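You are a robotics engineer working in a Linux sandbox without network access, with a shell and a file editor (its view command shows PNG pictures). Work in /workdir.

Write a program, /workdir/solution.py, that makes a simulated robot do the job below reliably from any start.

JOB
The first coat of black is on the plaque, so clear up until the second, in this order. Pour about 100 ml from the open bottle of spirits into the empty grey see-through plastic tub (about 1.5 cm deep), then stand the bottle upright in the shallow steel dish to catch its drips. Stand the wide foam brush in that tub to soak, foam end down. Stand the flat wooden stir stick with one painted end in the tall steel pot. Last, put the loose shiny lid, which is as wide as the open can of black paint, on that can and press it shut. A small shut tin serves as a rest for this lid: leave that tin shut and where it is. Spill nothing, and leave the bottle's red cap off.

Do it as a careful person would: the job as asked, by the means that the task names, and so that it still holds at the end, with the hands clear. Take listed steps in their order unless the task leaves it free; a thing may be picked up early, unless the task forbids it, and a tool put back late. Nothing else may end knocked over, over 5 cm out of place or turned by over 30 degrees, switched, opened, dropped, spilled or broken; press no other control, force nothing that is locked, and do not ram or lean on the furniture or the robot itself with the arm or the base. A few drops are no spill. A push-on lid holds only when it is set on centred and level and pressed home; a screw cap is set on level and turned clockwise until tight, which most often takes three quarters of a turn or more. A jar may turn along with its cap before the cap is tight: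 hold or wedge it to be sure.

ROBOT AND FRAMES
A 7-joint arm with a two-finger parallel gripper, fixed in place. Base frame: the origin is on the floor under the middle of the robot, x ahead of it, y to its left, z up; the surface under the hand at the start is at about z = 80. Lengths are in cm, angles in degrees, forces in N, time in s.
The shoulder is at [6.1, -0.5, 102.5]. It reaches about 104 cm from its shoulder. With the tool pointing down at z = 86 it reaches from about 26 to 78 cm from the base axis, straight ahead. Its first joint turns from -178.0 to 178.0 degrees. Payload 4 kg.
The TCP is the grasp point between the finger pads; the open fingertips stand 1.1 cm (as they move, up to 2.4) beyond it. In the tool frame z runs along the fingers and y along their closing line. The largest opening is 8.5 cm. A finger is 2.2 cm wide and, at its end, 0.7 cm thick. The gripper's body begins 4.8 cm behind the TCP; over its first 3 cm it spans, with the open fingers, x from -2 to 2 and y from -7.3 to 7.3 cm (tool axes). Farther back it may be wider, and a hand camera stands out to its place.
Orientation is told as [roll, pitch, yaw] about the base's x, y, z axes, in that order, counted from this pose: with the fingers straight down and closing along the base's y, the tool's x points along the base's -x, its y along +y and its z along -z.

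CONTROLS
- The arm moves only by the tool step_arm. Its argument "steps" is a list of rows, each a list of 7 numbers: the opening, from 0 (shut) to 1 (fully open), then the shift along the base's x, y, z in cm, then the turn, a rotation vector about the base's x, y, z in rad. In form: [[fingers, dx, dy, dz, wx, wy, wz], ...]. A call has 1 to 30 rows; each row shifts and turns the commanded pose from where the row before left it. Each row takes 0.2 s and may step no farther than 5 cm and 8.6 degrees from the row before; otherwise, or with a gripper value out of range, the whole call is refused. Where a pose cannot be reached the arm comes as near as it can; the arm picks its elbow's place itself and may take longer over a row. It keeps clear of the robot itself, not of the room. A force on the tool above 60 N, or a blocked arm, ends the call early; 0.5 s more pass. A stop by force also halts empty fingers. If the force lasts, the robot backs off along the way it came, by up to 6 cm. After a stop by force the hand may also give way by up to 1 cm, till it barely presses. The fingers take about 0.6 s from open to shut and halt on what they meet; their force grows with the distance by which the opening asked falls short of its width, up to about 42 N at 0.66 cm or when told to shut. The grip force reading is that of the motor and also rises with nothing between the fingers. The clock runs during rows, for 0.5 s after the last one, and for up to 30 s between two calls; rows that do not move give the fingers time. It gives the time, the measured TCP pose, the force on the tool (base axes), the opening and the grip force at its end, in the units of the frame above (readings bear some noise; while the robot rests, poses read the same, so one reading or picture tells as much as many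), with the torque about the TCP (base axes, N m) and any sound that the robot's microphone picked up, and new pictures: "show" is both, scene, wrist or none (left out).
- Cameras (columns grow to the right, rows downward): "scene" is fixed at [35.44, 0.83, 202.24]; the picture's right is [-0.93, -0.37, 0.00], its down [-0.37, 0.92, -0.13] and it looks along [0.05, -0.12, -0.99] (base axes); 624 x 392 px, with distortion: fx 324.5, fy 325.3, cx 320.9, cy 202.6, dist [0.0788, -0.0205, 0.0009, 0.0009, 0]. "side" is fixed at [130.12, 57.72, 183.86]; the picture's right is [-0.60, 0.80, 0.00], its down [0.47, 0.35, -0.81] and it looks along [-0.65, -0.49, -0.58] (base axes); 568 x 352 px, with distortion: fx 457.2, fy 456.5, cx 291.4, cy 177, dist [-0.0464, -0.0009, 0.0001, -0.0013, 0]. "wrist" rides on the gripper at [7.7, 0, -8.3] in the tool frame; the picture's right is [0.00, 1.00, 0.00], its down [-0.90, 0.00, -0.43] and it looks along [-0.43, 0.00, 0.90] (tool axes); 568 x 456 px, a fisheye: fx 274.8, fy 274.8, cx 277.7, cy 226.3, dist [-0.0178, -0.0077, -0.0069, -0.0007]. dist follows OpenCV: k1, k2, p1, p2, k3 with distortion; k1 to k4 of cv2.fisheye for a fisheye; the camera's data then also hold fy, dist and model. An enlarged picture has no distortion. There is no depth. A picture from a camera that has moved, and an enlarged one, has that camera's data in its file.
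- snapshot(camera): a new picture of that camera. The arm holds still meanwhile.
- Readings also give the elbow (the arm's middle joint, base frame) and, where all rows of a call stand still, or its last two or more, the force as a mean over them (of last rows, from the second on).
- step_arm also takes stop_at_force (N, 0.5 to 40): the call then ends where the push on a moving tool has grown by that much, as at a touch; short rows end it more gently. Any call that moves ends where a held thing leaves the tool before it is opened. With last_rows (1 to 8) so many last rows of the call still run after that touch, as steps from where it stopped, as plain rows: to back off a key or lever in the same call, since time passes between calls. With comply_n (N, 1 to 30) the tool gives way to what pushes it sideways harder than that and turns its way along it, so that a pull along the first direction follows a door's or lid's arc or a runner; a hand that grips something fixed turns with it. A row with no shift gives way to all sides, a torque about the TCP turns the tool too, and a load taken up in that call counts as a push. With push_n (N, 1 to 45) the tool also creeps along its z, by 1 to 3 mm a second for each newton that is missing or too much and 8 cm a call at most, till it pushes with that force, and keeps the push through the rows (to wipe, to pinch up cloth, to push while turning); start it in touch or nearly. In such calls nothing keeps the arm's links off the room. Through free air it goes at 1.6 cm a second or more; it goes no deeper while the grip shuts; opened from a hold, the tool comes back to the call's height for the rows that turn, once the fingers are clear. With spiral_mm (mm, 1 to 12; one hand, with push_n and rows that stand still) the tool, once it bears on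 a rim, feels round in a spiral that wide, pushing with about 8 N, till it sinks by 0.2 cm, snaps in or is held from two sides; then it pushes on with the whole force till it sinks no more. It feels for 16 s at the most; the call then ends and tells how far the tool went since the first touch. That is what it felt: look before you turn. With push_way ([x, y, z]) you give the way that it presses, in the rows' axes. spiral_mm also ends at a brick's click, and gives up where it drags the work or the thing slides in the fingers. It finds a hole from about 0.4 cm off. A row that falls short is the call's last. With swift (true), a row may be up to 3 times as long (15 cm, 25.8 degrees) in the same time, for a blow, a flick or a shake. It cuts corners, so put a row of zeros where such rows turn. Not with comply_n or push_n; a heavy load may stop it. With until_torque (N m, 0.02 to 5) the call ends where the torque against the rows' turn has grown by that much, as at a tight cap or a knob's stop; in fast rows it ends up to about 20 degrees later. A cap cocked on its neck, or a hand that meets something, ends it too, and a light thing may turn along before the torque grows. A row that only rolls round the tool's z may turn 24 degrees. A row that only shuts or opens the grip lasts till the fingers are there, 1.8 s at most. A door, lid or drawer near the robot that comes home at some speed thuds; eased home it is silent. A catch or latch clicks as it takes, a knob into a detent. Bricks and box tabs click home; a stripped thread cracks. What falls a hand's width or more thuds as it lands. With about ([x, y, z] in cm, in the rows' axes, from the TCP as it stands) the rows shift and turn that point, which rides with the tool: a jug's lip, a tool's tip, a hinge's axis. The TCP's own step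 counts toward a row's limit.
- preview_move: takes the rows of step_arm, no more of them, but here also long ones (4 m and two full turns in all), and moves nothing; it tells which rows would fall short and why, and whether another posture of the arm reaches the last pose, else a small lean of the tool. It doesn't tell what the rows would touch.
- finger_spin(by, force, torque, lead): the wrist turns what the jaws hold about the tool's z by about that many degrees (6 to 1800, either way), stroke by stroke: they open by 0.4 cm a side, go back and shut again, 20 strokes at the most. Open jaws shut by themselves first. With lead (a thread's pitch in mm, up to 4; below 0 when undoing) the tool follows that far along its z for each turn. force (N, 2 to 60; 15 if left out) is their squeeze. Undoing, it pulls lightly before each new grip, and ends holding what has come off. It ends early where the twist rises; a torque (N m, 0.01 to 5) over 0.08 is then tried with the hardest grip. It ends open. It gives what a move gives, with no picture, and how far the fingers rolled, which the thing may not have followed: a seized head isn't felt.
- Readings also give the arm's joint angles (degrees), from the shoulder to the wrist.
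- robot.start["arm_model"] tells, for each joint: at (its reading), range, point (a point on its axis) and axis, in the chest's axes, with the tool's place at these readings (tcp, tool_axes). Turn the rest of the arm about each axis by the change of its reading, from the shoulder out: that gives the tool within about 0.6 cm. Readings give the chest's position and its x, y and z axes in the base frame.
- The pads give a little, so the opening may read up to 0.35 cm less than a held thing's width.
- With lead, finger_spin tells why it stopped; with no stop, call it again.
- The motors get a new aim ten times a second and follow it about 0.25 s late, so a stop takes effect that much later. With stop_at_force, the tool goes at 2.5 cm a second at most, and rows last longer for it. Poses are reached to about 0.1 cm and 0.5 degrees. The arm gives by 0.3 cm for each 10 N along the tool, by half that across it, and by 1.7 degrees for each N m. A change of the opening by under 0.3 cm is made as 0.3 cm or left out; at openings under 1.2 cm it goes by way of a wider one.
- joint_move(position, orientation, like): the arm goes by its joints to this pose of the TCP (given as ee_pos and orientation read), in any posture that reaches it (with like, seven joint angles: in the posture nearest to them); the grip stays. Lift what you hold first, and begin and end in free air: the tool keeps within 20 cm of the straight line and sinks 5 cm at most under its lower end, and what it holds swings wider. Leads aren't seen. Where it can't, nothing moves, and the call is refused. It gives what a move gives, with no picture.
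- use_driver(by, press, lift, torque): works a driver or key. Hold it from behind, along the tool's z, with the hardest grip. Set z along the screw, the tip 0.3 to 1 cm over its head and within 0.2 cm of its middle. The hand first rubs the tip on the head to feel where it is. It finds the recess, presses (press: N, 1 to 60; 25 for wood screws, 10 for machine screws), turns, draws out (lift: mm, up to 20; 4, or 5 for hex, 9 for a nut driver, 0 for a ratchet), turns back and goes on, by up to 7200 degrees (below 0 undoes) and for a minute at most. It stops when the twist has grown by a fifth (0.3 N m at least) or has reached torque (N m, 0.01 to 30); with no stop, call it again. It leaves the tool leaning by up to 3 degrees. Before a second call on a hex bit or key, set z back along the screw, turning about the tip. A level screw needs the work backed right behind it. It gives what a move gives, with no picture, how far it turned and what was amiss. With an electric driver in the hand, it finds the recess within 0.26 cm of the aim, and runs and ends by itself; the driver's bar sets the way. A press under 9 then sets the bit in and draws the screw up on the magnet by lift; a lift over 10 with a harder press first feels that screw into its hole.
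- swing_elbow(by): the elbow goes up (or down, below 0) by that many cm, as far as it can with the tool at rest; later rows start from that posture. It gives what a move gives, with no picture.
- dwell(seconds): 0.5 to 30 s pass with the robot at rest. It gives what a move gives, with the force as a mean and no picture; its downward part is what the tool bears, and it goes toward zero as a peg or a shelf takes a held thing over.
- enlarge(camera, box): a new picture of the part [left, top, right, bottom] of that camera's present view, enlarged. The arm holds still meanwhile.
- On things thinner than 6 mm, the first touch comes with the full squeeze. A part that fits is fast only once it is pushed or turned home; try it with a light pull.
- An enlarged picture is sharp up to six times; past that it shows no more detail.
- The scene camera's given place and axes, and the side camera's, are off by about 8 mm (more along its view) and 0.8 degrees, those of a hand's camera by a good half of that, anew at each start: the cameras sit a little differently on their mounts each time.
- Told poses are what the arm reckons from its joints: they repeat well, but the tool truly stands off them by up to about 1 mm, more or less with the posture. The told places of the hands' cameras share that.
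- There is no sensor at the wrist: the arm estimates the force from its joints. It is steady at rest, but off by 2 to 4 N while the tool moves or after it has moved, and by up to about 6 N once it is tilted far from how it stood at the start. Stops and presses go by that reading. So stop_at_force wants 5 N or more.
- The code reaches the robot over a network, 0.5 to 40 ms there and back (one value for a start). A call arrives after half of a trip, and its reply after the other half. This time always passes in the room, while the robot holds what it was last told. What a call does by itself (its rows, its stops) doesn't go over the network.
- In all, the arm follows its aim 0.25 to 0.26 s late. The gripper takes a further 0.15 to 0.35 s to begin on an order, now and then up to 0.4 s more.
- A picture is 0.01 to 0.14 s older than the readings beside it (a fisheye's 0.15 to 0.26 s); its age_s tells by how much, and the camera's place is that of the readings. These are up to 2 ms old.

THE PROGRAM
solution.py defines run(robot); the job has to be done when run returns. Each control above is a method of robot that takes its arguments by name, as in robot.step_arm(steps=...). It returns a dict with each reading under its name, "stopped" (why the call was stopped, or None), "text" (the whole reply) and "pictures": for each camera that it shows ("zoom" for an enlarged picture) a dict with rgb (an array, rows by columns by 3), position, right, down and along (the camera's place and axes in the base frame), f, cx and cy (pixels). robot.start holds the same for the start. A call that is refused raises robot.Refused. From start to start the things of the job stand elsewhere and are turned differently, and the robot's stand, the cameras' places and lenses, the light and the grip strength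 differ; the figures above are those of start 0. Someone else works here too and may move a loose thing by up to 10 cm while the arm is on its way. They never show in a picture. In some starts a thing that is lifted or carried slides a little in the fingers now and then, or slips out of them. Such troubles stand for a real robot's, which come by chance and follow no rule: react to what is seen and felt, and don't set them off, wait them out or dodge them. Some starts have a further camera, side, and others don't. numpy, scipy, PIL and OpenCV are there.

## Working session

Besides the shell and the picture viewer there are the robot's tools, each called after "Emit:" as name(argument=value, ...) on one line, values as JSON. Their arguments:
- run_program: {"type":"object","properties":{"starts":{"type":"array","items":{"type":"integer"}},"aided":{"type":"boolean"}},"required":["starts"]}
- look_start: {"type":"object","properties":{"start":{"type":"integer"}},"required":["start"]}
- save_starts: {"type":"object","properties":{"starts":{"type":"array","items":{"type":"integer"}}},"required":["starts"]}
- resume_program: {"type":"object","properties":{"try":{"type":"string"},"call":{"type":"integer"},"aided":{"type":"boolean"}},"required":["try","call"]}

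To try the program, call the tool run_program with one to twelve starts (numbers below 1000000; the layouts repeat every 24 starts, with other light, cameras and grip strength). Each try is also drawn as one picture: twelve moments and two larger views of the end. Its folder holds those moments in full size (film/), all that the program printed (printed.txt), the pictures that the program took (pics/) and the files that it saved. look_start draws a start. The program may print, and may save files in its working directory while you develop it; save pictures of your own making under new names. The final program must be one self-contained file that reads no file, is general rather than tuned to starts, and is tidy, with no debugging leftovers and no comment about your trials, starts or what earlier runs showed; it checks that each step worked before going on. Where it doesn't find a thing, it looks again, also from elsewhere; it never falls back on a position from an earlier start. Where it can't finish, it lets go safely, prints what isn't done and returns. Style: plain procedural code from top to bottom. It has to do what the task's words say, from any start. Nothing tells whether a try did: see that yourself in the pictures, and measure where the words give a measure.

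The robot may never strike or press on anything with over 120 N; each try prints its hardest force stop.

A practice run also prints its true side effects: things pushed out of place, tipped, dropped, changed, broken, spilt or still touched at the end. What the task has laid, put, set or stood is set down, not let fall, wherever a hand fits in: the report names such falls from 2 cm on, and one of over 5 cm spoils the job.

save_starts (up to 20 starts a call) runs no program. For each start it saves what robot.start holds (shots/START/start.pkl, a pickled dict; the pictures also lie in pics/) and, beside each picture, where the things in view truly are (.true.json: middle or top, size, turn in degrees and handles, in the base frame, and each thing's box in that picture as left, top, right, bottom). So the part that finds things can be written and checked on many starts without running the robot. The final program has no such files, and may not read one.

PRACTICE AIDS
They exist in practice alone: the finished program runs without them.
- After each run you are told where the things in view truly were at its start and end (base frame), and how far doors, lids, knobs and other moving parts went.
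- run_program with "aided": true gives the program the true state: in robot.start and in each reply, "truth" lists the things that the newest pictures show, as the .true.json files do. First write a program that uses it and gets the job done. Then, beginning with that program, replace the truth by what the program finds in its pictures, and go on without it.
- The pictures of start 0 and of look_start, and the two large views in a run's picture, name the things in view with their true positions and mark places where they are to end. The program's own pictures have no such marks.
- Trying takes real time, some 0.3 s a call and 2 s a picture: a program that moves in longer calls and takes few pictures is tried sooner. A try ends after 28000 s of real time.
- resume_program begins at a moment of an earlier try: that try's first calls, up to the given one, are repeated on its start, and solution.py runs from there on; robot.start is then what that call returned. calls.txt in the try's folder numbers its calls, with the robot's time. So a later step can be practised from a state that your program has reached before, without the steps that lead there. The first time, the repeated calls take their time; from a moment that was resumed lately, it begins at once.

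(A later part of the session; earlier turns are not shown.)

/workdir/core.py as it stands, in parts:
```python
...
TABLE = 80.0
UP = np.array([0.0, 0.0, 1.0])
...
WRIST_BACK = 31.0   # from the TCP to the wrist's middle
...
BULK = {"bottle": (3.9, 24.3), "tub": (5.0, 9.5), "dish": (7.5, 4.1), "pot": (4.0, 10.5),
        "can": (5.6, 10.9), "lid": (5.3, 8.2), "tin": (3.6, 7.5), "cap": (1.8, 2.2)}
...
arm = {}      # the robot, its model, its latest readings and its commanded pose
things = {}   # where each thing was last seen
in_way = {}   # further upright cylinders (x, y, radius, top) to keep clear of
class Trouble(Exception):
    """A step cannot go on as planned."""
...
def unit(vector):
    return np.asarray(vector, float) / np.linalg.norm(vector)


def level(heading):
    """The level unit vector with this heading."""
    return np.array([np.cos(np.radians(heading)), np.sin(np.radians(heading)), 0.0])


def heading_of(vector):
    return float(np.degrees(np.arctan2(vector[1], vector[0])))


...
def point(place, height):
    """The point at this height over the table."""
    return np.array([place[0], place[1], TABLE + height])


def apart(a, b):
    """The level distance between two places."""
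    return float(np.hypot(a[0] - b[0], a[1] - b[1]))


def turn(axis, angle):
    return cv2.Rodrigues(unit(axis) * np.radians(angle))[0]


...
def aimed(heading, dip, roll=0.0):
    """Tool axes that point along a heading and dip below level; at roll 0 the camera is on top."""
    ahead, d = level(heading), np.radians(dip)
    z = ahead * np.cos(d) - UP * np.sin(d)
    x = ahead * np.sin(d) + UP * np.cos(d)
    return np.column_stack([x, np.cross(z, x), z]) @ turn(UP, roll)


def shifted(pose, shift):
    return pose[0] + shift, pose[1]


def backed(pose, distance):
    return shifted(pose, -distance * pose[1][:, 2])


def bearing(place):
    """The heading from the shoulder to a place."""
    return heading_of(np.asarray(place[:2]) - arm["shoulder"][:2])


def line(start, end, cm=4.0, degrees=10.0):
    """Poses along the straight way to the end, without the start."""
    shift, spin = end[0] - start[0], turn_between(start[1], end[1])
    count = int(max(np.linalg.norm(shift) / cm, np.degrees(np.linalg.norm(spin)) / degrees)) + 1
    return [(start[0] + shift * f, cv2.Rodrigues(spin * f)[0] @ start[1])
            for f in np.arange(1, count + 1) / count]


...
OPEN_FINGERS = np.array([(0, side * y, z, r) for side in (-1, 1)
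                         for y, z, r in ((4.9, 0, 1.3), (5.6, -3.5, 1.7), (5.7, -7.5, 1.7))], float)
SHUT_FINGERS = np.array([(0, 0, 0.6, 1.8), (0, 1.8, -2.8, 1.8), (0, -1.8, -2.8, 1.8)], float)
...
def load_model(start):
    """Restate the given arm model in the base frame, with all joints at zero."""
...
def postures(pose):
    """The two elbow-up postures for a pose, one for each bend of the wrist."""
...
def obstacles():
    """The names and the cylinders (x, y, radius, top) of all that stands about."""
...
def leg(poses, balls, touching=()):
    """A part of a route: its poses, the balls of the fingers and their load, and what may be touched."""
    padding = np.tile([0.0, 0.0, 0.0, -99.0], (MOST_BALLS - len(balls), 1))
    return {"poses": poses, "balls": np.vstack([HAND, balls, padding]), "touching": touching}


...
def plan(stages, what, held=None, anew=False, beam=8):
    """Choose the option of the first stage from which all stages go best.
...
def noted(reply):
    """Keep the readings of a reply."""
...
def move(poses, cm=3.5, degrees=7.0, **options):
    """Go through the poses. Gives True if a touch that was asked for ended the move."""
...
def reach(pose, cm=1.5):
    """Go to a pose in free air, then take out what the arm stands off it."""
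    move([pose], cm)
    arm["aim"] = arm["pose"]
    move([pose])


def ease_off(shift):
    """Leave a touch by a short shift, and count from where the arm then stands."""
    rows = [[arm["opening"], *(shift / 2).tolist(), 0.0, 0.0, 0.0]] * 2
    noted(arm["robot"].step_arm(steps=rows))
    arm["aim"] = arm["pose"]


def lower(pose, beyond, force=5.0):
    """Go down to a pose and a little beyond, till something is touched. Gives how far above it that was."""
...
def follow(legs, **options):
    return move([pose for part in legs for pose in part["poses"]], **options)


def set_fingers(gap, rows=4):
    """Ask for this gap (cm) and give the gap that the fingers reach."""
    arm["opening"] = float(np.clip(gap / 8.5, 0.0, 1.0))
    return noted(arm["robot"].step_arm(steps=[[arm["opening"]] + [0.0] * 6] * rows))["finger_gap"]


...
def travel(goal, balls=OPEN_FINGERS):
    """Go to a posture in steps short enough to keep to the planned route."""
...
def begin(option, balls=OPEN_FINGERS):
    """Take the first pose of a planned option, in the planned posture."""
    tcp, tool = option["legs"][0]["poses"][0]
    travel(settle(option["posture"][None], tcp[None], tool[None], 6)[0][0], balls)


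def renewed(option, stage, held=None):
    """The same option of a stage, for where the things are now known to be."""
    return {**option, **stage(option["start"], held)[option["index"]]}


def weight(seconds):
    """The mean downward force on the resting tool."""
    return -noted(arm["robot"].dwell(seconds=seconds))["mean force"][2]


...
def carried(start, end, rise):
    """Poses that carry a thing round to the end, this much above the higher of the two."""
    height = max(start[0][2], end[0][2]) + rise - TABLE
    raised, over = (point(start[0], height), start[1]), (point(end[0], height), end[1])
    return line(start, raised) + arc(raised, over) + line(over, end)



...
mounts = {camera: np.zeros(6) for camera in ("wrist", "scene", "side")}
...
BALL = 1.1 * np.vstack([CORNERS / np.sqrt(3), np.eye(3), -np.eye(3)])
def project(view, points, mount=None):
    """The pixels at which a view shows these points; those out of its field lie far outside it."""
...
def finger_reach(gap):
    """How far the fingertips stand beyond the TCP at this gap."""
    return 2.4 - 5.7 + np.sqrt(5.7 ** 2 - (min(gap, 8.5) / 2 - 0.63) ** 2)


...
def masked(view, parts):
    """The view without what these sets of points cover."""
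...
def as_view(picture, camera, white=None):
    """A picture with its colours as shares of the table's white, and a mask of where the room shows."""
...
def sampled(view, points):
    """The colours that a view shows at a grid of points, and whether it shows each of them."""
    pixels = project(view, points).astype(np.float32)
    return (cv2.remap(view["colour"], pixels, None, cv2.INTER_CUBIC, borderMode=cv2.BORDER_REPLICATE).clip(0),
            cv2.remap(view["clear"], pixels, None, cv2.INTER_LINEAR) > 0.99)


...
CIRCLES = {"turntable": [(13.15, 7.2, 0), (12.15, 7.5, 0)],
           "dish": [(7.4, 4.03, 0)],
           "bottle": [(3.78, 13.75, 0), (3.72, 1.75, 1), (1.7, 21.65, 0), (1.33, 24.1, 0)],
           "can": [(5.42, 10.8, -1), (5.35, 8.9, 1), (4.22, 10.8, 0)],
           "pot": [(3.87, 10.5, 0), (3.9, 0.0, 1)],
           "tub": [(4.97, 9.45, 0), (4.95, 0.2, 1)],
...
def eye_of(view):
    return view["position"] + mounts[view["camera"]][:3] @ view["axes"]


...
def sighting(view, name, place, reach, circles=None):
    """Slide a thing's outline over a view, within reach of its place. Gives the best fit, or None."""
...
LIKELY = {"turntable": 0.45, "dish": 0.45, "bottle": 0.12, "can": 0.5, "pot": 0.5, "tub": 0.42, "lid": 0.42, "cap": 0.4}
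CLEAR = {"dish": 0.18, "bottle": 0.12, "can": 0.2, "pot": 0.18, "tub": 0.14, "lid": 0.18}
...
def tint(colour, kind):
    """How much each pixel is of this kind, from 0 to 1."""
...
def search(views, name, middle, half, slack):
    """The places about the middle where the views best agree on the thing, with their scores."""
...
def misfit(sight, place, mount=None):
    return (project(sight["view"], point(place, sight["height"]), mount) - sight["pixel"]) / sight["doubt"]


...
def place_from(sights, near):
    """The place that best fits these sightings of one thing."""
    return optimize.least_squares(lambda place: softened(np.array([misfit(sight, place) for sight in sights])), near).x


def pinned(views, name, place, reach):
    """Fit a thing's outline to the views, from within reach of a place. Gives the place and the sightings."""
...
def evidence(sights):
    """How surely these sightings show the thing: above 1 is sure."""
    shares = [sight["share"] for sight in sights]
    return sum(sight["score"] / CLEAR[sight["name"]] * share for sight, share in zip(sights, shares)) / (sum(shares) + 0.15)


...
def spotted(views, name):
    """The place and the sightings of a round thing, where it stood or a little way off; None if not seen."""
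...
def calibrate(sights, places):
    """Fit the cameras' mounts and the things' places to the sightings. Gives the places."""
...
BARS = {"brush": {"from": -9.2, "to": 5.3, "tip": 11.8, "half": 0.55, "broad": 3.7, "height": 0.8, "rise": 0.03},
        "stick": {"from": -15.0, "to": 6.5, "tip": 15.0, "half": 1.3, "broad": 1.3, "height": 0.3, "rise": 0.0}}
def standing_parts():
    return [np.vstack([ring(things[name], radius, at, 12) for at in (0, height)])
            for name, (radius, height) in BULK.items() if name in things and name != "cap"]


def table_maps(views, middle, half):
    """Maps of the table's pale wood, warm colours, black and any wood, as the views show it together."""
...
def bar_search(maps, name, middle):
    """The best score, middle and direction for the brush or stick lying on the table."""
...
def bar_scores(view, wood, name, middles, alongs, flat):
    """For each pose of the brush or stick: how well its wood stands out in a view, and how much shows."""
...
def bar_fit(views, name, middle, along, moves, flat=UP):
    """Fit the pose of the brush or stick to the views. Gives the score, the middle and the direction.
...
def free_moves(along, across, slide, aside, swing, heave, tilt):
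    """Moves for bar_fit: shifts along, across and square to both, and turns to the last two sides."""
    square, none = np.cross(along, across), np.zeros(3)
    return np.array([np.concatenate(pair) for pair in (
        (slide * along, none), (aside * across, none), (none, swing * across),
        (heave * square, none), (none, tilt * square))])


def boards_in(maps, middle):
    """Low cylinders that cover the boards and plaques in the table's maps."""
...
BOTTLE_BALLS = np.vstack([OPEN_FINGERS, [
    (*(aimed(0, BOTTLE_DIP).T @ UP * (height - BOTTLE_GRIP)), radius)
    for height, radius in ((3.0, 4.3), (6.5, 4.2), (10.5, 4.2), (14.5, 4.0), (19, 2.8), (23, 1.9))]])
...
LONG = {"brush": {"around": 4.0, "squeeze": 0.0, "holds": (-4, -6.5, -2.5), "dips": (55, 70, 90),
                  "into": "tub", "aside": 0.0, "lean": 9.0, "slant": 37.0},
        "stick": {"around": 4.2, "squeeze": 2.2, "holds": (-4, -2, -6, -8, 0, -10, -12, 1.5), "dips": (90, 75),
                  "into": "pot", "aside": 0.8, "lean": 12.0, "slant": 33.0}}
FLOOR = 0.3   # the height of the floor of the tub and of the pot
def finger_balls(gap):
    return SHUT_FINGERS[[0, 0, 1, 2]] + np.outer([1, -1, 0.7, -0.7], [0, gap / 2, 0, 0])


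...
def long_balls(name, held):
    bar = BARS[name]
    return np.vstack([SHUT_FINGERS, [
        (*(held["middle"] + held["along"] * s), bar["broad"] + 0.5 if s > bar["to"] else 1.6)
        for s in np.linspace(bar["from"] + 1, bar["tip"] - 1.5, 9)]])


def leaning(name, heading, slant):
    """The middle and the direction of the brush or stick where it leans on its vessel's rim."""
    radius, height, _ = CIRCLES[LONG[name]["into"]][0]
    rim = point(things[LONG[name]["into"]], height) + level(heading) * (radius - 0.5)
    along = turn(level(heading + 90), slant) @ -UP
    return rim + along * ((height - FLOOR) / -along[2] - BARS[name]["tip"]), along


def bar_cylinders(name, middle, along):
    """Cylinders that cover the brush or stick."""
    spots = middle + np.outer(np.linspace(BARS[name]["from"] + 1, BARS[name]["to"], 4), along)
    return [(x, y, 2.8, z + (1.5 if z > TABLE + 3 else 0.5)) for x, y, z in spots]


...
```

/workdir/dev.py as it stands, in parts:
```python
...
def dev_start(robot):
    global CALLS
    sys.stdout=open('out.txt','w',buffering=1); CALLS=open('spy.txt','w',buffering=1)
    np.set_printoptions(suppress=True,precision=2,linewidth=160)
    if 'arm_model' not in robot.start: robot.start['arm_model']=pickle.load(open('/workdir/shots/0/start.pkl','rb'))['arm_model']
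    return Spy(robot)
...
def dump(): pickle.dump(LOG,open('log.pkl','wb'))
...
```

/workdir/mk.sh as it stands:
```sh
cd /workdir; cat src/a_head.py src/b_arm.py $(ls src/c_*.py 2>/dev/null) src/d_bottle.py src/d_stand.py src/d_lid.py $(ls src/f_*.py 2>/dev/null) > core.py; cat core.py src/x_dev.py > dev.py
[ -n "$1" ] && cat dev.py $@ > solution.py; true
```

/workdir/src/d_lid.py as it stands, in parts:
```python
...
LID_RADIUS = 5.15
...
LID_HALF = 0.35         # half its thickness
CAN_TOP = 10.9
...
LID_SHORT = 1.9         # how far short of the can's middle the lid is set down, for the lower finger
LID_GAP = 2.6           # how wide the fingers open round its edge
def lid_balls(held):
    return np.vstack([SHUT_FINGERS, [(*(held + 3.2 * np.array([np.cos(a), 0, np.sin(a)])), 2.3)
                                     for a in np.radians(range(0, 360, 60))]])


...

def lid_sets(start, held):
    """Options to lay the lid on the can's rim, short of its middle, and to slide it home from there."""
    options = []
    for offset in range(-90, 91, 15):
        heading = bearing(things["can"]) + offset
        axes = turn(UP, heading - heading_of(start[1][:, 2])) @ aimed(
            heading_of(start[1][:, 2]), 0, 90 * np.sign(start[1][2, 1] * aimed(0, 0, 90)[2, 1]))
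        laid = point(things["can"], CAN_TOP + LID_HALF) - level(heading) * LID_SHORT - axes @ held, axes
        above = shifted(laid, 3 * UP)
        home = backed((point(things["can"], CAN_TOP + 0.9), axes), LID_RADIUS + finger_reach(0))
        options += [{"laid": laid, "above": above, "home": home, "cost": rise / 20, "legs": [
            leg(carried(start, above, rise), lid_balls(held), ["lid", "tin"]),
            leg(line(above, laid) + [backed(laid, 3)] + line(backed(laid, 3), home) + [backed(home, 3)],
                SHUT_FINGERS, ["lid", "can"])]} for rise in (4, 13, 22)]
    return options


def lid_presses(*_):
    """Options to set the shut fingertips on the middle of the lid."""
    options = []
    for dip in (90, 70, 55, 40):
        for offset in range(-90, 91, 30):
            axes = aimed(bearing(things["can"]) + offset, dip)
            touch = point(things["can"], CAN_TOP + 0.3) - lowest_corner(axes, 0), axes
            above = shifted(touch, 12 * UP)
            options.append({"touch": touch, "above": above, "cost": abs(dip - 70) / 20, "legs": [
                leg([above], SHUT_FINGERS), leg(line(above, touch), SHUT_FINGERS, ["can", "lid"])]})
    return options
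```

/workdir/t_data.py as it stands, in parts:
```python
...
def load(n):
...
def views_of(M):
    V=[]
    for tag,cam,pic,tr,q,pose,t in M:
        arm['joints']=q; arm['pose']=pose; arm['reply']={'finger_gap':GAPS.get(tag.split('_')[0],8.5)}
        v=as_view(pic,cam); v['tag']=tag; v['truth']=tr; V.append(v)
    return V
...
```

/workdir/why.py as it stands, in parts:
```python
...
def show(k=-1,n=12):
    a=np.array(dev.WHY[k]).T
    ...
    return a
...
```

```bash
cd /workdir && python - <<'EOF'
s=open('src/d_lid.py').read()
i=s.index('def lid_sets'); j=s.index('def lid_presses')
s=s[:i]+'''def lid_sets(start, held):
    """Options to lay the lid on the can's rim, short of its middle, and to slide it home from there."""
    options = []
    for offset in range(-90, 91, 15):
        heading = bearing(things["can"]) + offset
        axes = aimed(heading, 0, -90 * np.sign(start[1][2, 1]))
        laid = point(things["can"], CAN_TOP + LID_HALF) - level(heading) * LID_SHORT - axes @ held, axes
        above = shifted(laid, 3 * UP)
        beside = shifted(backed(above, 9), 2 * UP)
        home = backed((point(things["can"], CAN_TOP + 1.0), axes), LID_RADIUS + finger_reach(0))
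        options += [{"laid": laid, "above": above, "home": home, "cost": rise / 20, "legs": [
            leg(carried(start, beside, rise), lid_balls(held), ["lid", "tin"]),
            leg(line(beside, above), lid_balls(held), ["lid", "can"]),
            leg([laid, backed(laid, 3), home, backed(home, 3)], SHUT_FINGERS, ["lid", "can"])]} for rise in (1, 11, 21)]
    return options


'''+s[j:]
open('src/d_lid.py','w').write(s)
EOF
cat > src/f_1look.py <<'EOF'


# ---------------------------------------------------------------- keeping track of the things

# The headings and dips from which the hand looks over the bench; the second round is for what the first missed.
SURVEYS = [[(55, 72), (25, 52), (-10, 75), (-45, 52), (-78, 72)],
           [(-95, 55), (-60, 70), (-25, 45), (5, 62), (40, 45), (70, 60)]]
BENCH, BENCH_HALF = np.array([25.0, -10.0]), 80
seen = {}   # for each round thing, its sightings since it last moved


def look(cameras=None):
    """Fresh views, taken with the arm at rest."""
    weight(0.5)
    return [as_view(arm["robot"].snapshot(camera=camera)["pictures"][camera], camera)
            for camera in cameras or arm["cameras"]]


def enlarged(view, middle, half):
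    """A sharper view of what lies within half (cm) of a point; the view itself if it doesn't show the point."""
    pixel, size = project(view, middle), np.array(view["clear"].shape[::-1])
    margin = half * view["f"] / np.linalg.norm(middle - view["position"])
    if (pixel < 0).any() or (pixel > size).any():
        return view
    box = np.concatenate([np.maximum(pixel - margin, 0), np.minimum(pixel + margin, size)]).astype(int)
    try:
        picture = arm["robot"].enlarge(camera=view["camera"], box=box.tolist())["pictures"]["zoom"]
    except arm["robot"].Refused:
        return view
    return as_view(picture, view["camera"], view["white"])


def past_load(views):
    """The views without what the hand holds."""
    tcp, tool = arm["pose"]
    balls = arm["held"]["balls"][3:] if arm["held"] else []
    return [masked(view, [tcp + tool @ ball[:3] + BALL * ball[3] for ball in balls]) for view in views]


def record(name, sights):
    """Keep new sightings of a thing: all from the hand, and the latest from each fixed camera."""
    fixed = {sight["view"]["camera"] for sight in sights} - {"wrist"}
    seen[name] = [sight for sight in seen.get(name, [])[-9:] if sight["view"]["camera"] not in fixed] + sights


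def recalibrate():
    things.update(calibrate([sight for sights in seen.values() for sight in sights], {name: things[name] for name in seen}))


def locate(name, views):
    """Bring a round thing's place up to date. Gives whether it was seen."""
    fit = spotted(past_load(views), name)
    if fit is None:
        return False
    place, sights = fit
    if np.median([np.linalg.norm(misfit(sight, things[name])) * sight["doubt"] * sight["grain"] for sight in sights]) > 0.6:
        seen[name], things[name] = [], place
    record(name, sights)
    things[name] = place_from(seen[name], things[name])
    return True


def fit_lying(name, views, middle, along, raised):
    """Fit the brush or stick where it lies; raised allows for its resting on something. Gives whether it fits."""
    views = [masked(view, standing_parts()) for view in views]
    moves = free_moves(along, unit(np.cross(UP, along)), 0.6, 0.5, 0.04, *((1.5, 0.12) if raised else (1e-3, 1e-3)))
    score, middle, along = bar_fit(views, name, middle, along, moves)
    if score > 0.45:
        things[name] = {"middle": middle, "along": along}
    return score > 0.45


def locate_lying(name, views, near, half):
    """Bring the pose of the lying brush or stick up to date. Gives whether it was seen."""
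    score, middle, along = bar_search(table_maps(views, near, half), name, near)
    last = things.get(name)
    if last and (score < 0.38 or (apart(middle, last["middle"]) < 1.5 and along @ last["along"] > 0.99)):
        return fit_lying(name, views, last["middle"], last["along"], False)
    return score >= 0.38 and fit_lying(name, views, middle, along, len(views) > 1)


def sight(name, views):
    if name in BARS:
        return locate_lying(name, views, things[name]["middle"][:2], 30)
    return locate(name, views)


def refresh(views):
    """Bring the places of all round things up to date, and with them the cameras' mounts."""
    for name in list(seen):
        locate(name, views)
    recalibrate()
    things["bottle" if "bottle" not in seen else "tin"] = things["dish" if "bottle" not in seen else "lid"]
    if "lid" in seen:
        things["tin"] = things["lid"]


def overview(stops):
    """Views of the bench from high up."""
    views = []
    for heading, dip in stops:
        travel(postures(backed((point(arm["shoulder"] + 27 * level(heading), 75), aimed(heading, dip)), -WRIST_BACK))[0])
        views += look(["wrist"])
    return views + look([camera for camera in arm["cameras"] if camera != "wrist"])


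def identify(views):
    """Find all things in the views, and calibrate the cameras by them. Gives the names of those not found."""
    places = {}
    for name in CIRCLES:
        places.update({name: place for score, place in search(views, name, BENCH, BENCH_HALF, 1.2)[::-1]
                       if score > LIKELY[name] and all(apart(place, spot) > CIRCLES[other][0][0] + 1.5
                                                       for other, spot in places.items())})
    if "turntable" in places:
        in_way["turntable"] = [(*places.pop("turntable"), 13.7, TABLE + 7.6)]
    things.update(places)
    for reach_cm in (1.5, 0.6):
        seen.clear()
        for name in set(CLEAR) & set(places):
            sights = [sighting(view, name, things[name], reach_cm * (1 if view["camera"] == "wrist" else 2)) for view in views]
            sights = [sight for sight in sights if sight and sight["score"] > 0.7 * CLEAR[name]]
            if sights:
                seen[name] = sights
        if seen:
            recalibrate()
    if "lid" in seen:
        things["tin"] = things["lid"]
    in_way["boards"] = boards_in(table_maps(views, BENCH, BENCH_HALF), BENCH)
    return ([name for name in CLEAR if name not in seen]
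            + [name for name in BARS if not locate_lying(name, views, BENCH, BENCH_HALF)])


def survey():
    views = []
    for stops in SURVEYS:
        views += overview(stops)
        missing = identify(views)
        if not missing:
            return
    raise Trouble("not found: " + ", ".join(missing))


def peeks(target, view, start, _):
    """Options to bring the hand's camera to where it looks down on a point, past the fingers and their load."""
    held = arm["held"]
    balls, eye = held["balls"] if held else OPEN_FINGERS, start[1].T @ (view["position"] - start[0])
    rays = [unit([aside, -up, 1]) @ view["axes"] for aside in (0, -0.45, 0.45, -0.7, 0.7) for up in (0, 0.3)]
    rays = [start[1].T @ ray for ray in rays if sampled(view, (view["position"] + 30 * ray + 6 * BALL)[None])[1].all()]
    options = []
    for swing in (0, -35, 35, -70, 70):
        for nod in (0, 15, 28) if held and held["name"] == "bottle" else range(-30, 76, 15):
            axes = turn(UP, swing) @ turn(unit(np.cross(UP, start[1][:, 2] + 0.1 * start[1][:, 0])), nod) @ start[1]
            for ray in rays:
                steep = np.degrees(np.arcsin(-axes[2] @ ray))
                for distance in (28, 36) if 48 < steep < 75 else ():
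                    end = target - axes @ (eye + distance * ray), axes
                    options.append({"cost": abs(steep - 60) / 10 + distance / 20, "legs": [
                        leg(carried(start, end, 0), balls, [held["name"]] if held else [])]})
    return options


def peek(target):
    """Move to where the hand's camera sees a point well, and give fresh views."""
    view = past_load(look(["wrist"]))[0]
    follow(plan([partial(peeks, target, view)], "look from nearby")["legs"], cm=2.5, degrees=5)
    return look()


def middle_of(name):
    return things[name]["middle"] if name in BARS else point(things[name], BULK[name][1] / 2)


def find(name):
    """Make sure of where a thing is, looking from elsewhere if need be."""
    views = look()
    if not arm["held"]:
        refresh(views)
    if sight(name, views) or sight(name, peek(middle_of(name))):
        return
    for stops in SURVEYS if not arm["held"] else ():
        views = overview(stops)
        if locate_lying(name, views, BENCH, BENCH_HALF) if name in BARS else locate(name, views):
            return
    raise Trouble(f"the {name} is not to be seen")
EOF
cat > src/f_2steps.py <<'EOF'


# ---------------------------------------------------------------- taking and bringing

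def approach(name, stages, gap):
    """Bring the open fingers up to a thing, making sure of its place on the way. Gives the planned grip."""
    for _ in range(4):
        find(name)
        option, planned = plan(stages, f"take the {name}", anew=True), middle_of(name)
        set_fingers(gap)
        begin(option)
        views = look()
        refresh(views)
        if not sight(name, views) or apart(middle_of(name), planned) > 1.5:
            continue
        move([renewed(option, stages[0])["ready"]], cm=2.5)
        sight(name, look())
        if apart(middle_of(name), planned) < 1.5:
            return renewed(option, stages[0])
        move(option["legs"][0]["poses"][:1])
    raise Trouble(f"the {name} is not where it was seen")


def grip(name, option, squeeze, width, balls):
    """Shut the fingers on a thing and lift it; if they don't find its width, let go and draw back."""
    gap = set_fingers(squeeze, 5)
    if not width - 0.6 < gap < width + 0.5:
        set_fingers(width + 2)
        move([option["ready"]], cm=1.5)
        raise Trouble(f"the fingers missed the {name}")
    arm["held"] = {"name": name, "gap": gap, "balls": balls, "taken": option["hold"], "pose": option.get("held")}
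    move([option["lifted"]], cm=2.0)
    check_hold()


def holding():
    return bool(arm["held"]) and abs(arm["reply"]["finger_gap"] - arm["held"]["gap"]) < 0.3


def check_hold():
    if not holding():
        raise Trouble(f"the {arm['held']['name']} has slipped from the fingers")


def release(gap):
    set_fingers(gap)
    arm["held"] = None


def rise(touching=(), balls=SHUT_FINGERS):
    """Bring the hand up from where it has worked."""
    try:
        follow(plan([partial(ways_up, touching=touching, balls=balls)], "rise")["legs"])
    except Trouble:
        move([shifted(arm["aim"], 8 * UP)], cm=1.5)


def bring(target, stages, what):
    """Carry the held thing along the first leg of a plan, and make sure there of the target's place."""
    for _ in range(4):
        option, planned = plan(stages, what, arm["held"]["pose"]), things[target]
        follow(option["legs"][:1], cm=2.5, degrees=5)
        views = look()
        check_hold()
        if not locate(target, views):
            here = arm["aim"]
            find(target)
            if apart(things[target], planned) < 1.5:
                move(carried(arm["aim"], here, 0), cm=2.5, degrees=5)
        if apart(things[target], planned) < 1.5:
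            return option, views
    raise Trouble(f"the {target} is not where it was seen")


# ---------------------------------------------------------------- pouring

WANTED = 103.0            # ml; in the tub this stands nearly 1.5 cm deep
ML_PER_NEWTON = 130.0
ML_PER_CM = 72.0
tub = {"ml": 0.0, "tilt": 52.0}   # what has been poured, and the tilt from which to go on


def take_bottle():
    option = approach("bottle", [bottle_grips, pours, bottle_stands, ways_up], 8.5)
    reach(option["ready"])
    move([option["hold"]], cm=1.2)
    del seen["bottle"]
    try:
        grip("bottle", option, 0.0, 7.3, BOTTLE_BALLS)
    finally:
        if not holding():
            seen["bottle"] = []


def run_out(pose_at):
    """Tilt the bottle on, a little at a time, till the loss of weight tells that enough has run out.

    The force reading shifts with each move, so only its fall while the arm rests is used.
    """
    flow, stamp, unsure = 0.0, arm["reply"]["time_s"], 0.0
    while tub["tilt"] < 112:
        times, weights = [], []
        while len(times) < 4 or flow > 5.0:
            weights.append(weight(0.5) * ML_PER_NEWTON)
            times.append(arm["reply"]["time_s"] - 0.25)
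            if len(times) < 3:
                continue
            before, flow = flow, -np.polyfit(times[-4:], weights[-4:], 1)[0]
            gone = max(flow, 0.0) * (times[-1] - max(stamp, times[0])) + (before + flow) / 2 * max(times[0] - stamp, 0.0)
            stamp, unsure = times[-1], unsure + gone
            print("  pour", tub["tilt"], np.round([times[-1], weights[-1], flow, unsure, tub["ml"]], 1))  # DEV
            if flow > 3.5 or tub["ml"] > 0:
                tub["ml"], unsure = tub["ml"] + unsure, 0.0
            if tub["ml"] + 0.8 * flow > WANTED - 5:
                tub["ml"] += 0.8 * max(flow, 0.0)
                return
        check_hold()
        unsure = float(np.clip(unsure, 0.0, 3.0 * max(flow, 0.0)))
        tub["tilt"] += 2.0 if tub["tilt"] > 77 or tub["ml"] > 0 else 3.0
        move([pose_at(tub["tilt"])], degrees=4)
    raise Trouble("the bottle has run dry")


def liquid_height(view):
    """The height over the table of the liquid's line on the tub's far wall, or None if it doesn't show."""
    place, sights = pinned([view], "tub", things["tub"], 0.8)
    if not sights:
        return None
    heights = np.arange(0.0, 5.0, 0.03)
    away = heading_of(place - eye_of(view)[:2])
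    wall = np.array([point(place, 0) + 4.8 * level(away + angle) for angle in range(-55, 56)])
    colour, shown = sampled(view, wall + heights[:, None, None] * UP)
    steps = np.abs(ndimage.gaussian_filter(np.log(colour.mean(2) + 0.05), 2, order=(1, 0))) * shown
    strength = np.percentile(steps, 35, axis=1)
    print("  level", np.round(strength[::3] * 1000).astype(int).tolist())  # DEV
    lines = heights[(strength == ndimage.maximum_filter1d(strength, 11)) & (strength > max(0.004, 0.3 * strength.max()))]
    return lines.max() if len(lines) else None


def pour():
    if not arm["held"]:
        take_bottle()
    for _ in range(3):
        if tub["ml"] < 0.8 * WANTED:
            option = bring("tub", [pours, bottle_stands, ways_up], "pour")[0]
            pose_at = partial(pour_pose, option["heading"], option["side"])
            try:
                move([pose_at(tilt) for tilt in np.linspace(0, tub["tilt"], 10)], cm=1.5, degrees=3)
                run_out(pose_at)
            finally:
                if holding():
                    move([pose_at(tilt) for tilt in np.linspace(tub["tilt"] - 6, 0, 10)], cm=2.0, degrees=6)
                tub["tilt"] -= 5
        views = peek(point(things["tub"], 4))
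        height = liquid_height(past_load([enlarged(views[0], point(things["tub"], 4), 9)])[0])
        print("poured", tub, "line", height)  # DEV
        if height is not None and 0.45 < (height - FLOOR) * ML_PER_CM / tub["ml"] < 1.7:
            tub["ml"] = (height - FLOOR) * ML_PER_CM
        if tub["ml"] >= 0.8 * WANTED:
            return
    raise Trouble("too little has run into the tub")


def stand_bottle():
    if not arm["held"]:
        take_bottle()
    option = renewed(bring("dish", [bottle_stands, ways_up], "stand the bottle in the dish")[0], bottle_stands)
    reach(option["above"])
    move([shifted(option["stood"], 5.5 * UP)], cm=2.0)
    if not -0.6 < lower(option["stood"], 1.0, 6.0) < 2.5:
        move([option["above"]], cm=1.5)
        raise Trouble("the bottle does not come down on the floor of the dish")
    release(8.5)
    things["bottle"] = things["dish"]
    move([backed(arm["aim"], 8)], cm=1.5)
    rise(["bottle", "dish"], OPEN_FINGERS)
    place, sights = pinned(look(), "bottle", things["dish"], 2.0)
    print("bottle stands", evidence(sights), place - things["dish"])  # DEV
    if evidence(sights) < 1 or apart(place, things["dish"]) > 3:
        seen["bottle"] = []
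        raise Trouble("the bottle does not stand in the dish")


# ---------------------------------------------------------------- standing the brush and the stick

def take_long(name):
    """Pick the brush or stick off the table. Gives the plan for standing it."""
    shape = LONG[name]
    in_way.pop(name, None)
    option = approach(name, [partial(long_grips, name)], shape["around"])
    move([shifted(option["hold"], 1.2 * UP)], cm=2.0)
    if option["on table"]:
        lower(option["hold"], 0.6)
        ease_off(0.15 * UP)
    else:
        lower(option["hold"], 0.0)
    held = dict(option["held"], middle=option["held"]["middle"] + option["hold"][1].T @ (option["hold"][0] - arm["aim"][0]))
    standing = plan([partial(long_stands, name), ways_up], f"stand the {name}", held, anew=True)
    grip(name, dict(option, held=held), shape["squeeze"], 2 * BARS[name]["half"], long_balls(name, held))
    return standing


def measure_hold(name, views):
    """See how the brush or stick now lies in the fingers."""
    (tcp, tool), held = arm["pose"], arm["held"]["pose"]
    middle, along = tcp + tool @ held["middle"], tool @ held["along"]
    views = [view if view["camera"] == "wrist" else enlarged(view, middle, 20) for view in views]
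    score, middle, along = bar_fit(views, name, middle, along, free_moves(along, tool[:, 1], 1.0, 0.1, 0.02, 0.3, 0.08),
                                   np.cross(along, tool[:, 1]))
    print("in hand", name, round(score, 2), held, tool.T @ (middle - tcp), tool.T @ along)  # DEV
    if score > 0.5:
        arm["held"]["pose"] = {"middle": tool.T @ (middle - tcp), "along": tool.T @ along}


def stands_in(name, views):
    """Whether the views show the brush or stick standing in its vessel; if so, it is noted as an obstacle."""
    poses = [leaning(name, heading, slant) for heading in range(0, 360, 6) for slant in range(10, 50, 3)]
    middles, alongs = (np.array(part) for part in zip(*poses))
    flats = alongs * [1, 1, 0]
    found, shown = sum(np.array(bar_scores(view, cv2.GaussianBlur(tint(view["colour"], "pale wood"), (0, 0), 1), name, middles, alongs, flats))
                       for view in views)
    best = np.argmax(found / np.maximum(shown, 0.5))
    moves = free_moves(alongs[best], unit(np.cross(UP, alongs[best])), 0.7, 0.6, 0.05, 0.6, 0.05)
    score, middle, along = bar_fit(views, name, middles[best], alongs[best], moves, flats[best])
    tip = middle + BARS[name]["tip"] * along
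    print("stands", name, round(score, 2), middle, along, "tip", tip - point(things[LONG[name]["into"]], 0))  # DEV
    if score < 0.3 or apart(tip, things[LONG[name]["into"]]) > 6.5 or tip[2] > TABLE + 4:
        return False
    in_way[name] = bar_cylinders(name, middle, along)
    return True


def stand_long(name):
    shape, stage = LONG[name], partial(long_stands, name)
    vessel, option = shape["into"], None if arm["held"] else take_long(name)
    for _ in range(4):
        option = option or plan([stage, ways_up], f"stand the {name}", arm["held"]["pose"], anew=True)
        planned = things[vessel]
        begin(option, arm["held"]["balls"])
        views = look()
        check_hold()
        measure_hold(name, views)
        here = locate(vessel, views)
        if not here:
            find(vessel)
            begin(option, arm["held"]["balls"])
        option = renewed(option, stage, arm["held"]["pose"])
        if apart(things[vessel], planned) < 1.5:
            break
        option = None
    else:
        raise Trouble(f"the {vessel} is not where it was seen")
    move([option["above"]], cm=2.0, degrees=4)
    short = lower(option["stood"], 1.5)
    print("lowered", name, round(short, 2))  # DEV
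    check_hold()
    if short > 3:
        move([option["above"]], cm=1.5)
        raise Trouble(f"the {name} does not go down into the {vessel}")
    release(shape["around"] + 1)
    in_way[name] = bar_cylinders(name, *leaning(name, option["heading"], shape["slant"]))
    move([backed(arm["aim"], 7)], cm=1.5)
    rise([name], finger_balls(shape["around"] + 1))
    if not (stands_in(name, look()) or stands_in(name, peek(point(things[vessel], 14)))):
        raise Trouble(f"the {name} does not stand in the {vessel}")


# ---------------------------------------------------------------- shutting the can

def lid_seen_at(views, near, reach_cm):
    """The place of the lid at about this point, from sharp views, or None."""
    circles = [(radius, near[2] - TABLE + 0.28, side) for radius, _, side in CIRCLES["lid"]]
    sights = [sighting(view, "lid", near[:2], reach_cm, circles) for view in views]
    sights = [sight for sight in sights if sight and sight["score"] > CLEAR["lid"]]
    return place_from(sights, near[:2]) if sights else None


def lay_lid():
    """Bring the lid onto the can and slide it to the middle, where it sinks in."""
    if not arm["held"]:
        option = approach("lid", [lid_grips, lid_sets, partial(ways_up, touching=["can"], balls=SHUT_FINGERS)], LID_GAP)
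        reach(option["ready"])
        move([option["hold"]], cm=1.0)
        grip("lid", option, 0.0, 2 * LID_HALF, lid_balls(option["held"]))
        del seen["lid"]
    option, views = bring("can", [lid_sets], "lay the lid on the can")
    tcp, tool = arm["pose"]
    middle = tcp + tool @ arm["held"]["pose"]
    sharp = [enlarged(view, (middle + point(things["can"], CAN_TOP)) / 2, 15) for view in views if view["camera"] != "wrist"]
    place = lid_seen_at(sharp, middle, 1.5)
    can = pinned(past_load(sharp), "can", things["can"], 0.6)
    print("lid in hand", None if place is None else place - middle[:2], "can", can[0] - things["can"], len(can[1]), things["can"], middle)  # DEV
    option = renewed(option, lid_sets, arm["held"]["pose"])
    move([option["above"]], cm=2.0)
    reach(shifted(option["laid"], 1.0 * UP))
    short = lower(option["laid"], 0.6)
    print("lid laid", round(short, 2))  # DEV
    check_hold()
    ease_off(0.1 * UP)
    release(LID_GAP)
    things["lid"] = things["can"]
    move([backed(arm["aim"], 3)], cm=1.0)
    set_fingers(0.0)
    reach(backed(option["home"], 3.5))
    move([backed(option["home"], -0.1)], cm=0.2)
    move([backed(option["home"], 3)], cm=1.0)
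    rise(["can", "lid"])


def press_lid():
    """Press on the lid's middle. Gives whether it was heard to snap home."""
    option = plan([lid_presses], "press the lid", anew=True)
    begin(option, SHUT_FINGERS)
    view = enlarged(look(["wrist"])[0], point(things["can"], CAN_TOP), 9)
    place = lid_seen_at([view], point(things["can"], CAN_TOP), 2.5)
    print("lid on can", None if place is None else place - things["can"], option["cost"])  # DEV
    move([shifted(option["touch"], 1.5 * UP)], cm=2.0)
    short = lower(option["touch"], 0.8)
    for force in (18, 25):
        reply = noted(arm["robot"].step_arm(steps=[[0.0] * 7] * 8, push_n=force, push_way=[0, 0, -1]))
        print("press", round(short, 2), force, reply.get("heard"), arm["pose"][0] - option["touch"][0], reply["contact_force"])  # DEV
        if "snap" in str(reply.get("heard")):
            break
    ease_off(2 * UP)
    move([option["above"]])
    return "snap" in str(reply.get("heard"))


def shut_can():
    lay_lid()
    if not press_lid():
        raise Trouble("the lid has not snapped home")


# ---------------------------------------------------------------- the job

def recover():
    """After trouble: note whether the hand still holds its thing, and get an empty hand clear."""
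    weight(0.5)
    arm["aim"] = arm["pose"]
    if not holding():
        arm["held"] = None
        if arm["pose"][0][2] < TABLE + 14:
            rise(obstacles()[0])


def let_go():
    """Set down what the hand holds, where it was taken from if there is a way, and get clear."""
    if holding():
        held = arm["held"]
        try:
            follow(plan([lambda start, _: [{"cost": height / 10, "legs": [leg(
                carried(start, shifted(held["taken"], 5 * UP), height), held["balls"], [held["name"], "tin"])]}
                for height in (2, 12, 22)]], "put it back")["legs"], cm=2.5, degrees=5)
        except Trouble:
            arm["aim"] = arm["pose"]
        lower((point(arm["aim"][0], 1.5), arm["aim"][1]), 0.0)
        release(held["gap"] + 2)
        move([backed(arm["aim"], 7)], cm=1.5)
    rise(obstacles()[0])


def run(robot):
    arm.update(robot=robot, held=None, opening=1.0,
               cameras=["wrist"] + [camera for camera in ("scene", "side") if camera in robot.start["pictures"]])
    load_model(robot.start)
    noted(robot.start)
    arm["aim"] = arm["pose"]
    steps = [("find the things", survey, 1),
             ("pour the spirits into the tub", pour, 3),
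             ("stand the bottle in the dish", stand_bottle, 3),
             ("stand the brush in the tub", partial(stand_long, "brush"), 8),
             ("stand the stick in the pot", partial(stand_long, "stick"), 8),
             ("shut the can", shut_can, 1)]
    for number, (what, step, tries) in enumerate(steps):
        for _ in range(tries):
            try:
                step()
                print("done", what, arm["reply"]["time_s"])  # DEV
                break
            except (Trouble, robot.Refused) as trouble:
                print(f"Trying to {what}: {trouble}.")
                recover()
        else:
            let_go()
            print("Not done: " + "; ".join(what for what, _, _ in steps[number:]) + ".")
            return
    print("All done.")
EOF
cat > src/e11.py <<'EOF'
real_run=run
def run(robot):
    import traceback
    robot=dev_start(robot)
    def wrap(name):
        f=globals()[name]
        def g(*a,**k):
            t=time.process_time(); CALLS.write(f'# {name} {a[:1] if a and isinstance(a[0],str) else ""}\n')
            r=f(*a,**k)
            if name=='plan': print('plan',a[1],round(r['total'],1),'idx',r['index'],f'{time.process_time()-t:.1f}s')
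            if name=='survey': print({k:(np.round(v,2) if k not in BARS else v) for k,v in things.items()},mounts['wrist'],len(in_way['boards']))
            if name=='peek': print('peeked',a[0])
            pickle.dump((things,in_way,mounts,seen,tub,{k:v for k,v in arm.items() if k not in('robot','reply')}),open(f'state_{robot.n}.pkl','wb')) if name in STEPS else 0
            return r
        globals()[name]=g
    STEPS=('survey','pour','stand_bottle','stand_long','lay_lid','recover')
    for n in STEPS+('plan','peek','find','approach','bring','press_lid','grip'): wrap(n)
    try: real_run(robot)
    except Exception: print(traceback.format_exc()[-1500:])
EOF
sh mk.sh src/e11.py; python -c "import solution" && (python -m pyflakes core.py 2>/dev/null || true)
cat > fake.py <<'EOF'
# a stand-in robot that replays survey pictures, to shake out plain errors
from t_data import *
import traceback
n=int(sys.argv[1]); M,P,T=load(n); A=views_of(M)
V=[v for v in A if v['tag'].startswith('survey') and (v['camera']=='wrist' or v['tag']=='survey4')]+[v for v in A if v['camera']=='side']
arm['held']=None; t0=time.time()
print(identify(V),time.time()-t0); print(things); print(in_way); print(P)
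t0=time.time(); refresh(V[-3:]); print('refresh',time.time()-t0)
t0=time.time(); print(sight('stick',V[-3:]),things['stick'],time.time()-t0)
EOF
python fake.py 68
```

```text
[] 19.95645761489868
{'dish': array([34.06, 33.89]), 'bottle': array([62.52, 20.53]), 'can': array([75.88, -2.05]), 'pot': array([ 30.98, -40.35]), 'tub': array([61.74,  0.96]), 'lid': array([ 38.1 , -10.11]), 'cap': array([50.2, 44.6]), 'tin': array([ 38.1 , -10.11]), 'brush': {'middle': array([ 56.35, -25.1 ,  81.91]), 'along': array([ 0.74, -0.65,  0.15])}, 'stick': {'middle': array([52.95, 22.2 , 80.24]), 'along': array([0.04, 1.  , 0.  ])}}
{'turntable': [(np.float64(58.3), np.float64(-49.0), 13.7, 87.6)], 'boards': [(np.float64(80.8), np.float64(38.0), np.float64(14.0), 84.0), (np.float64(73.3), np.float64(-30.4), np.float64(7.079513659838392), 84.0), (np.float64(71.19999999999999), np.float64(-37.3), np.float64(4.5024992192379), 84.0), (np.float64(70.3), np.float64(47.3), np.float64(4.294733192202055), 84.0), (np.float64(70.9), np.float64(28.1), np.float64(3.8), 84.0), (np.float64(73.3), np.float64(-45.1), np.float64(2.7847319317591723), 84.0), (np.float64(73.0), np.float64(-41.8), np.float64(2.6), 84.0)]}
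{'bottle': array([62.3, 20.6]), 'tub': array([61.6,  1.1]), 'dish': array([33.9, 33.9]), 'brush': array([ 56.1, -24.8]), 'stick': array([52.8, 22.3]), 'pot': array([ 30.9, -40.2]), 'can': array([75.7, -1.9]), 'lid': array([ 38., -10.]), 'tin': array([ 38., -10.]), 'cap': array([ 38., -10.]), 'turntable': array([ 58.3, -48.9])}
refresh 2.3497352600097656
True {'middle': array([52.95, 22.13, 80.24]), 'along': array([0.04, 1.  , 0.  ])} 0.555150032043457
```

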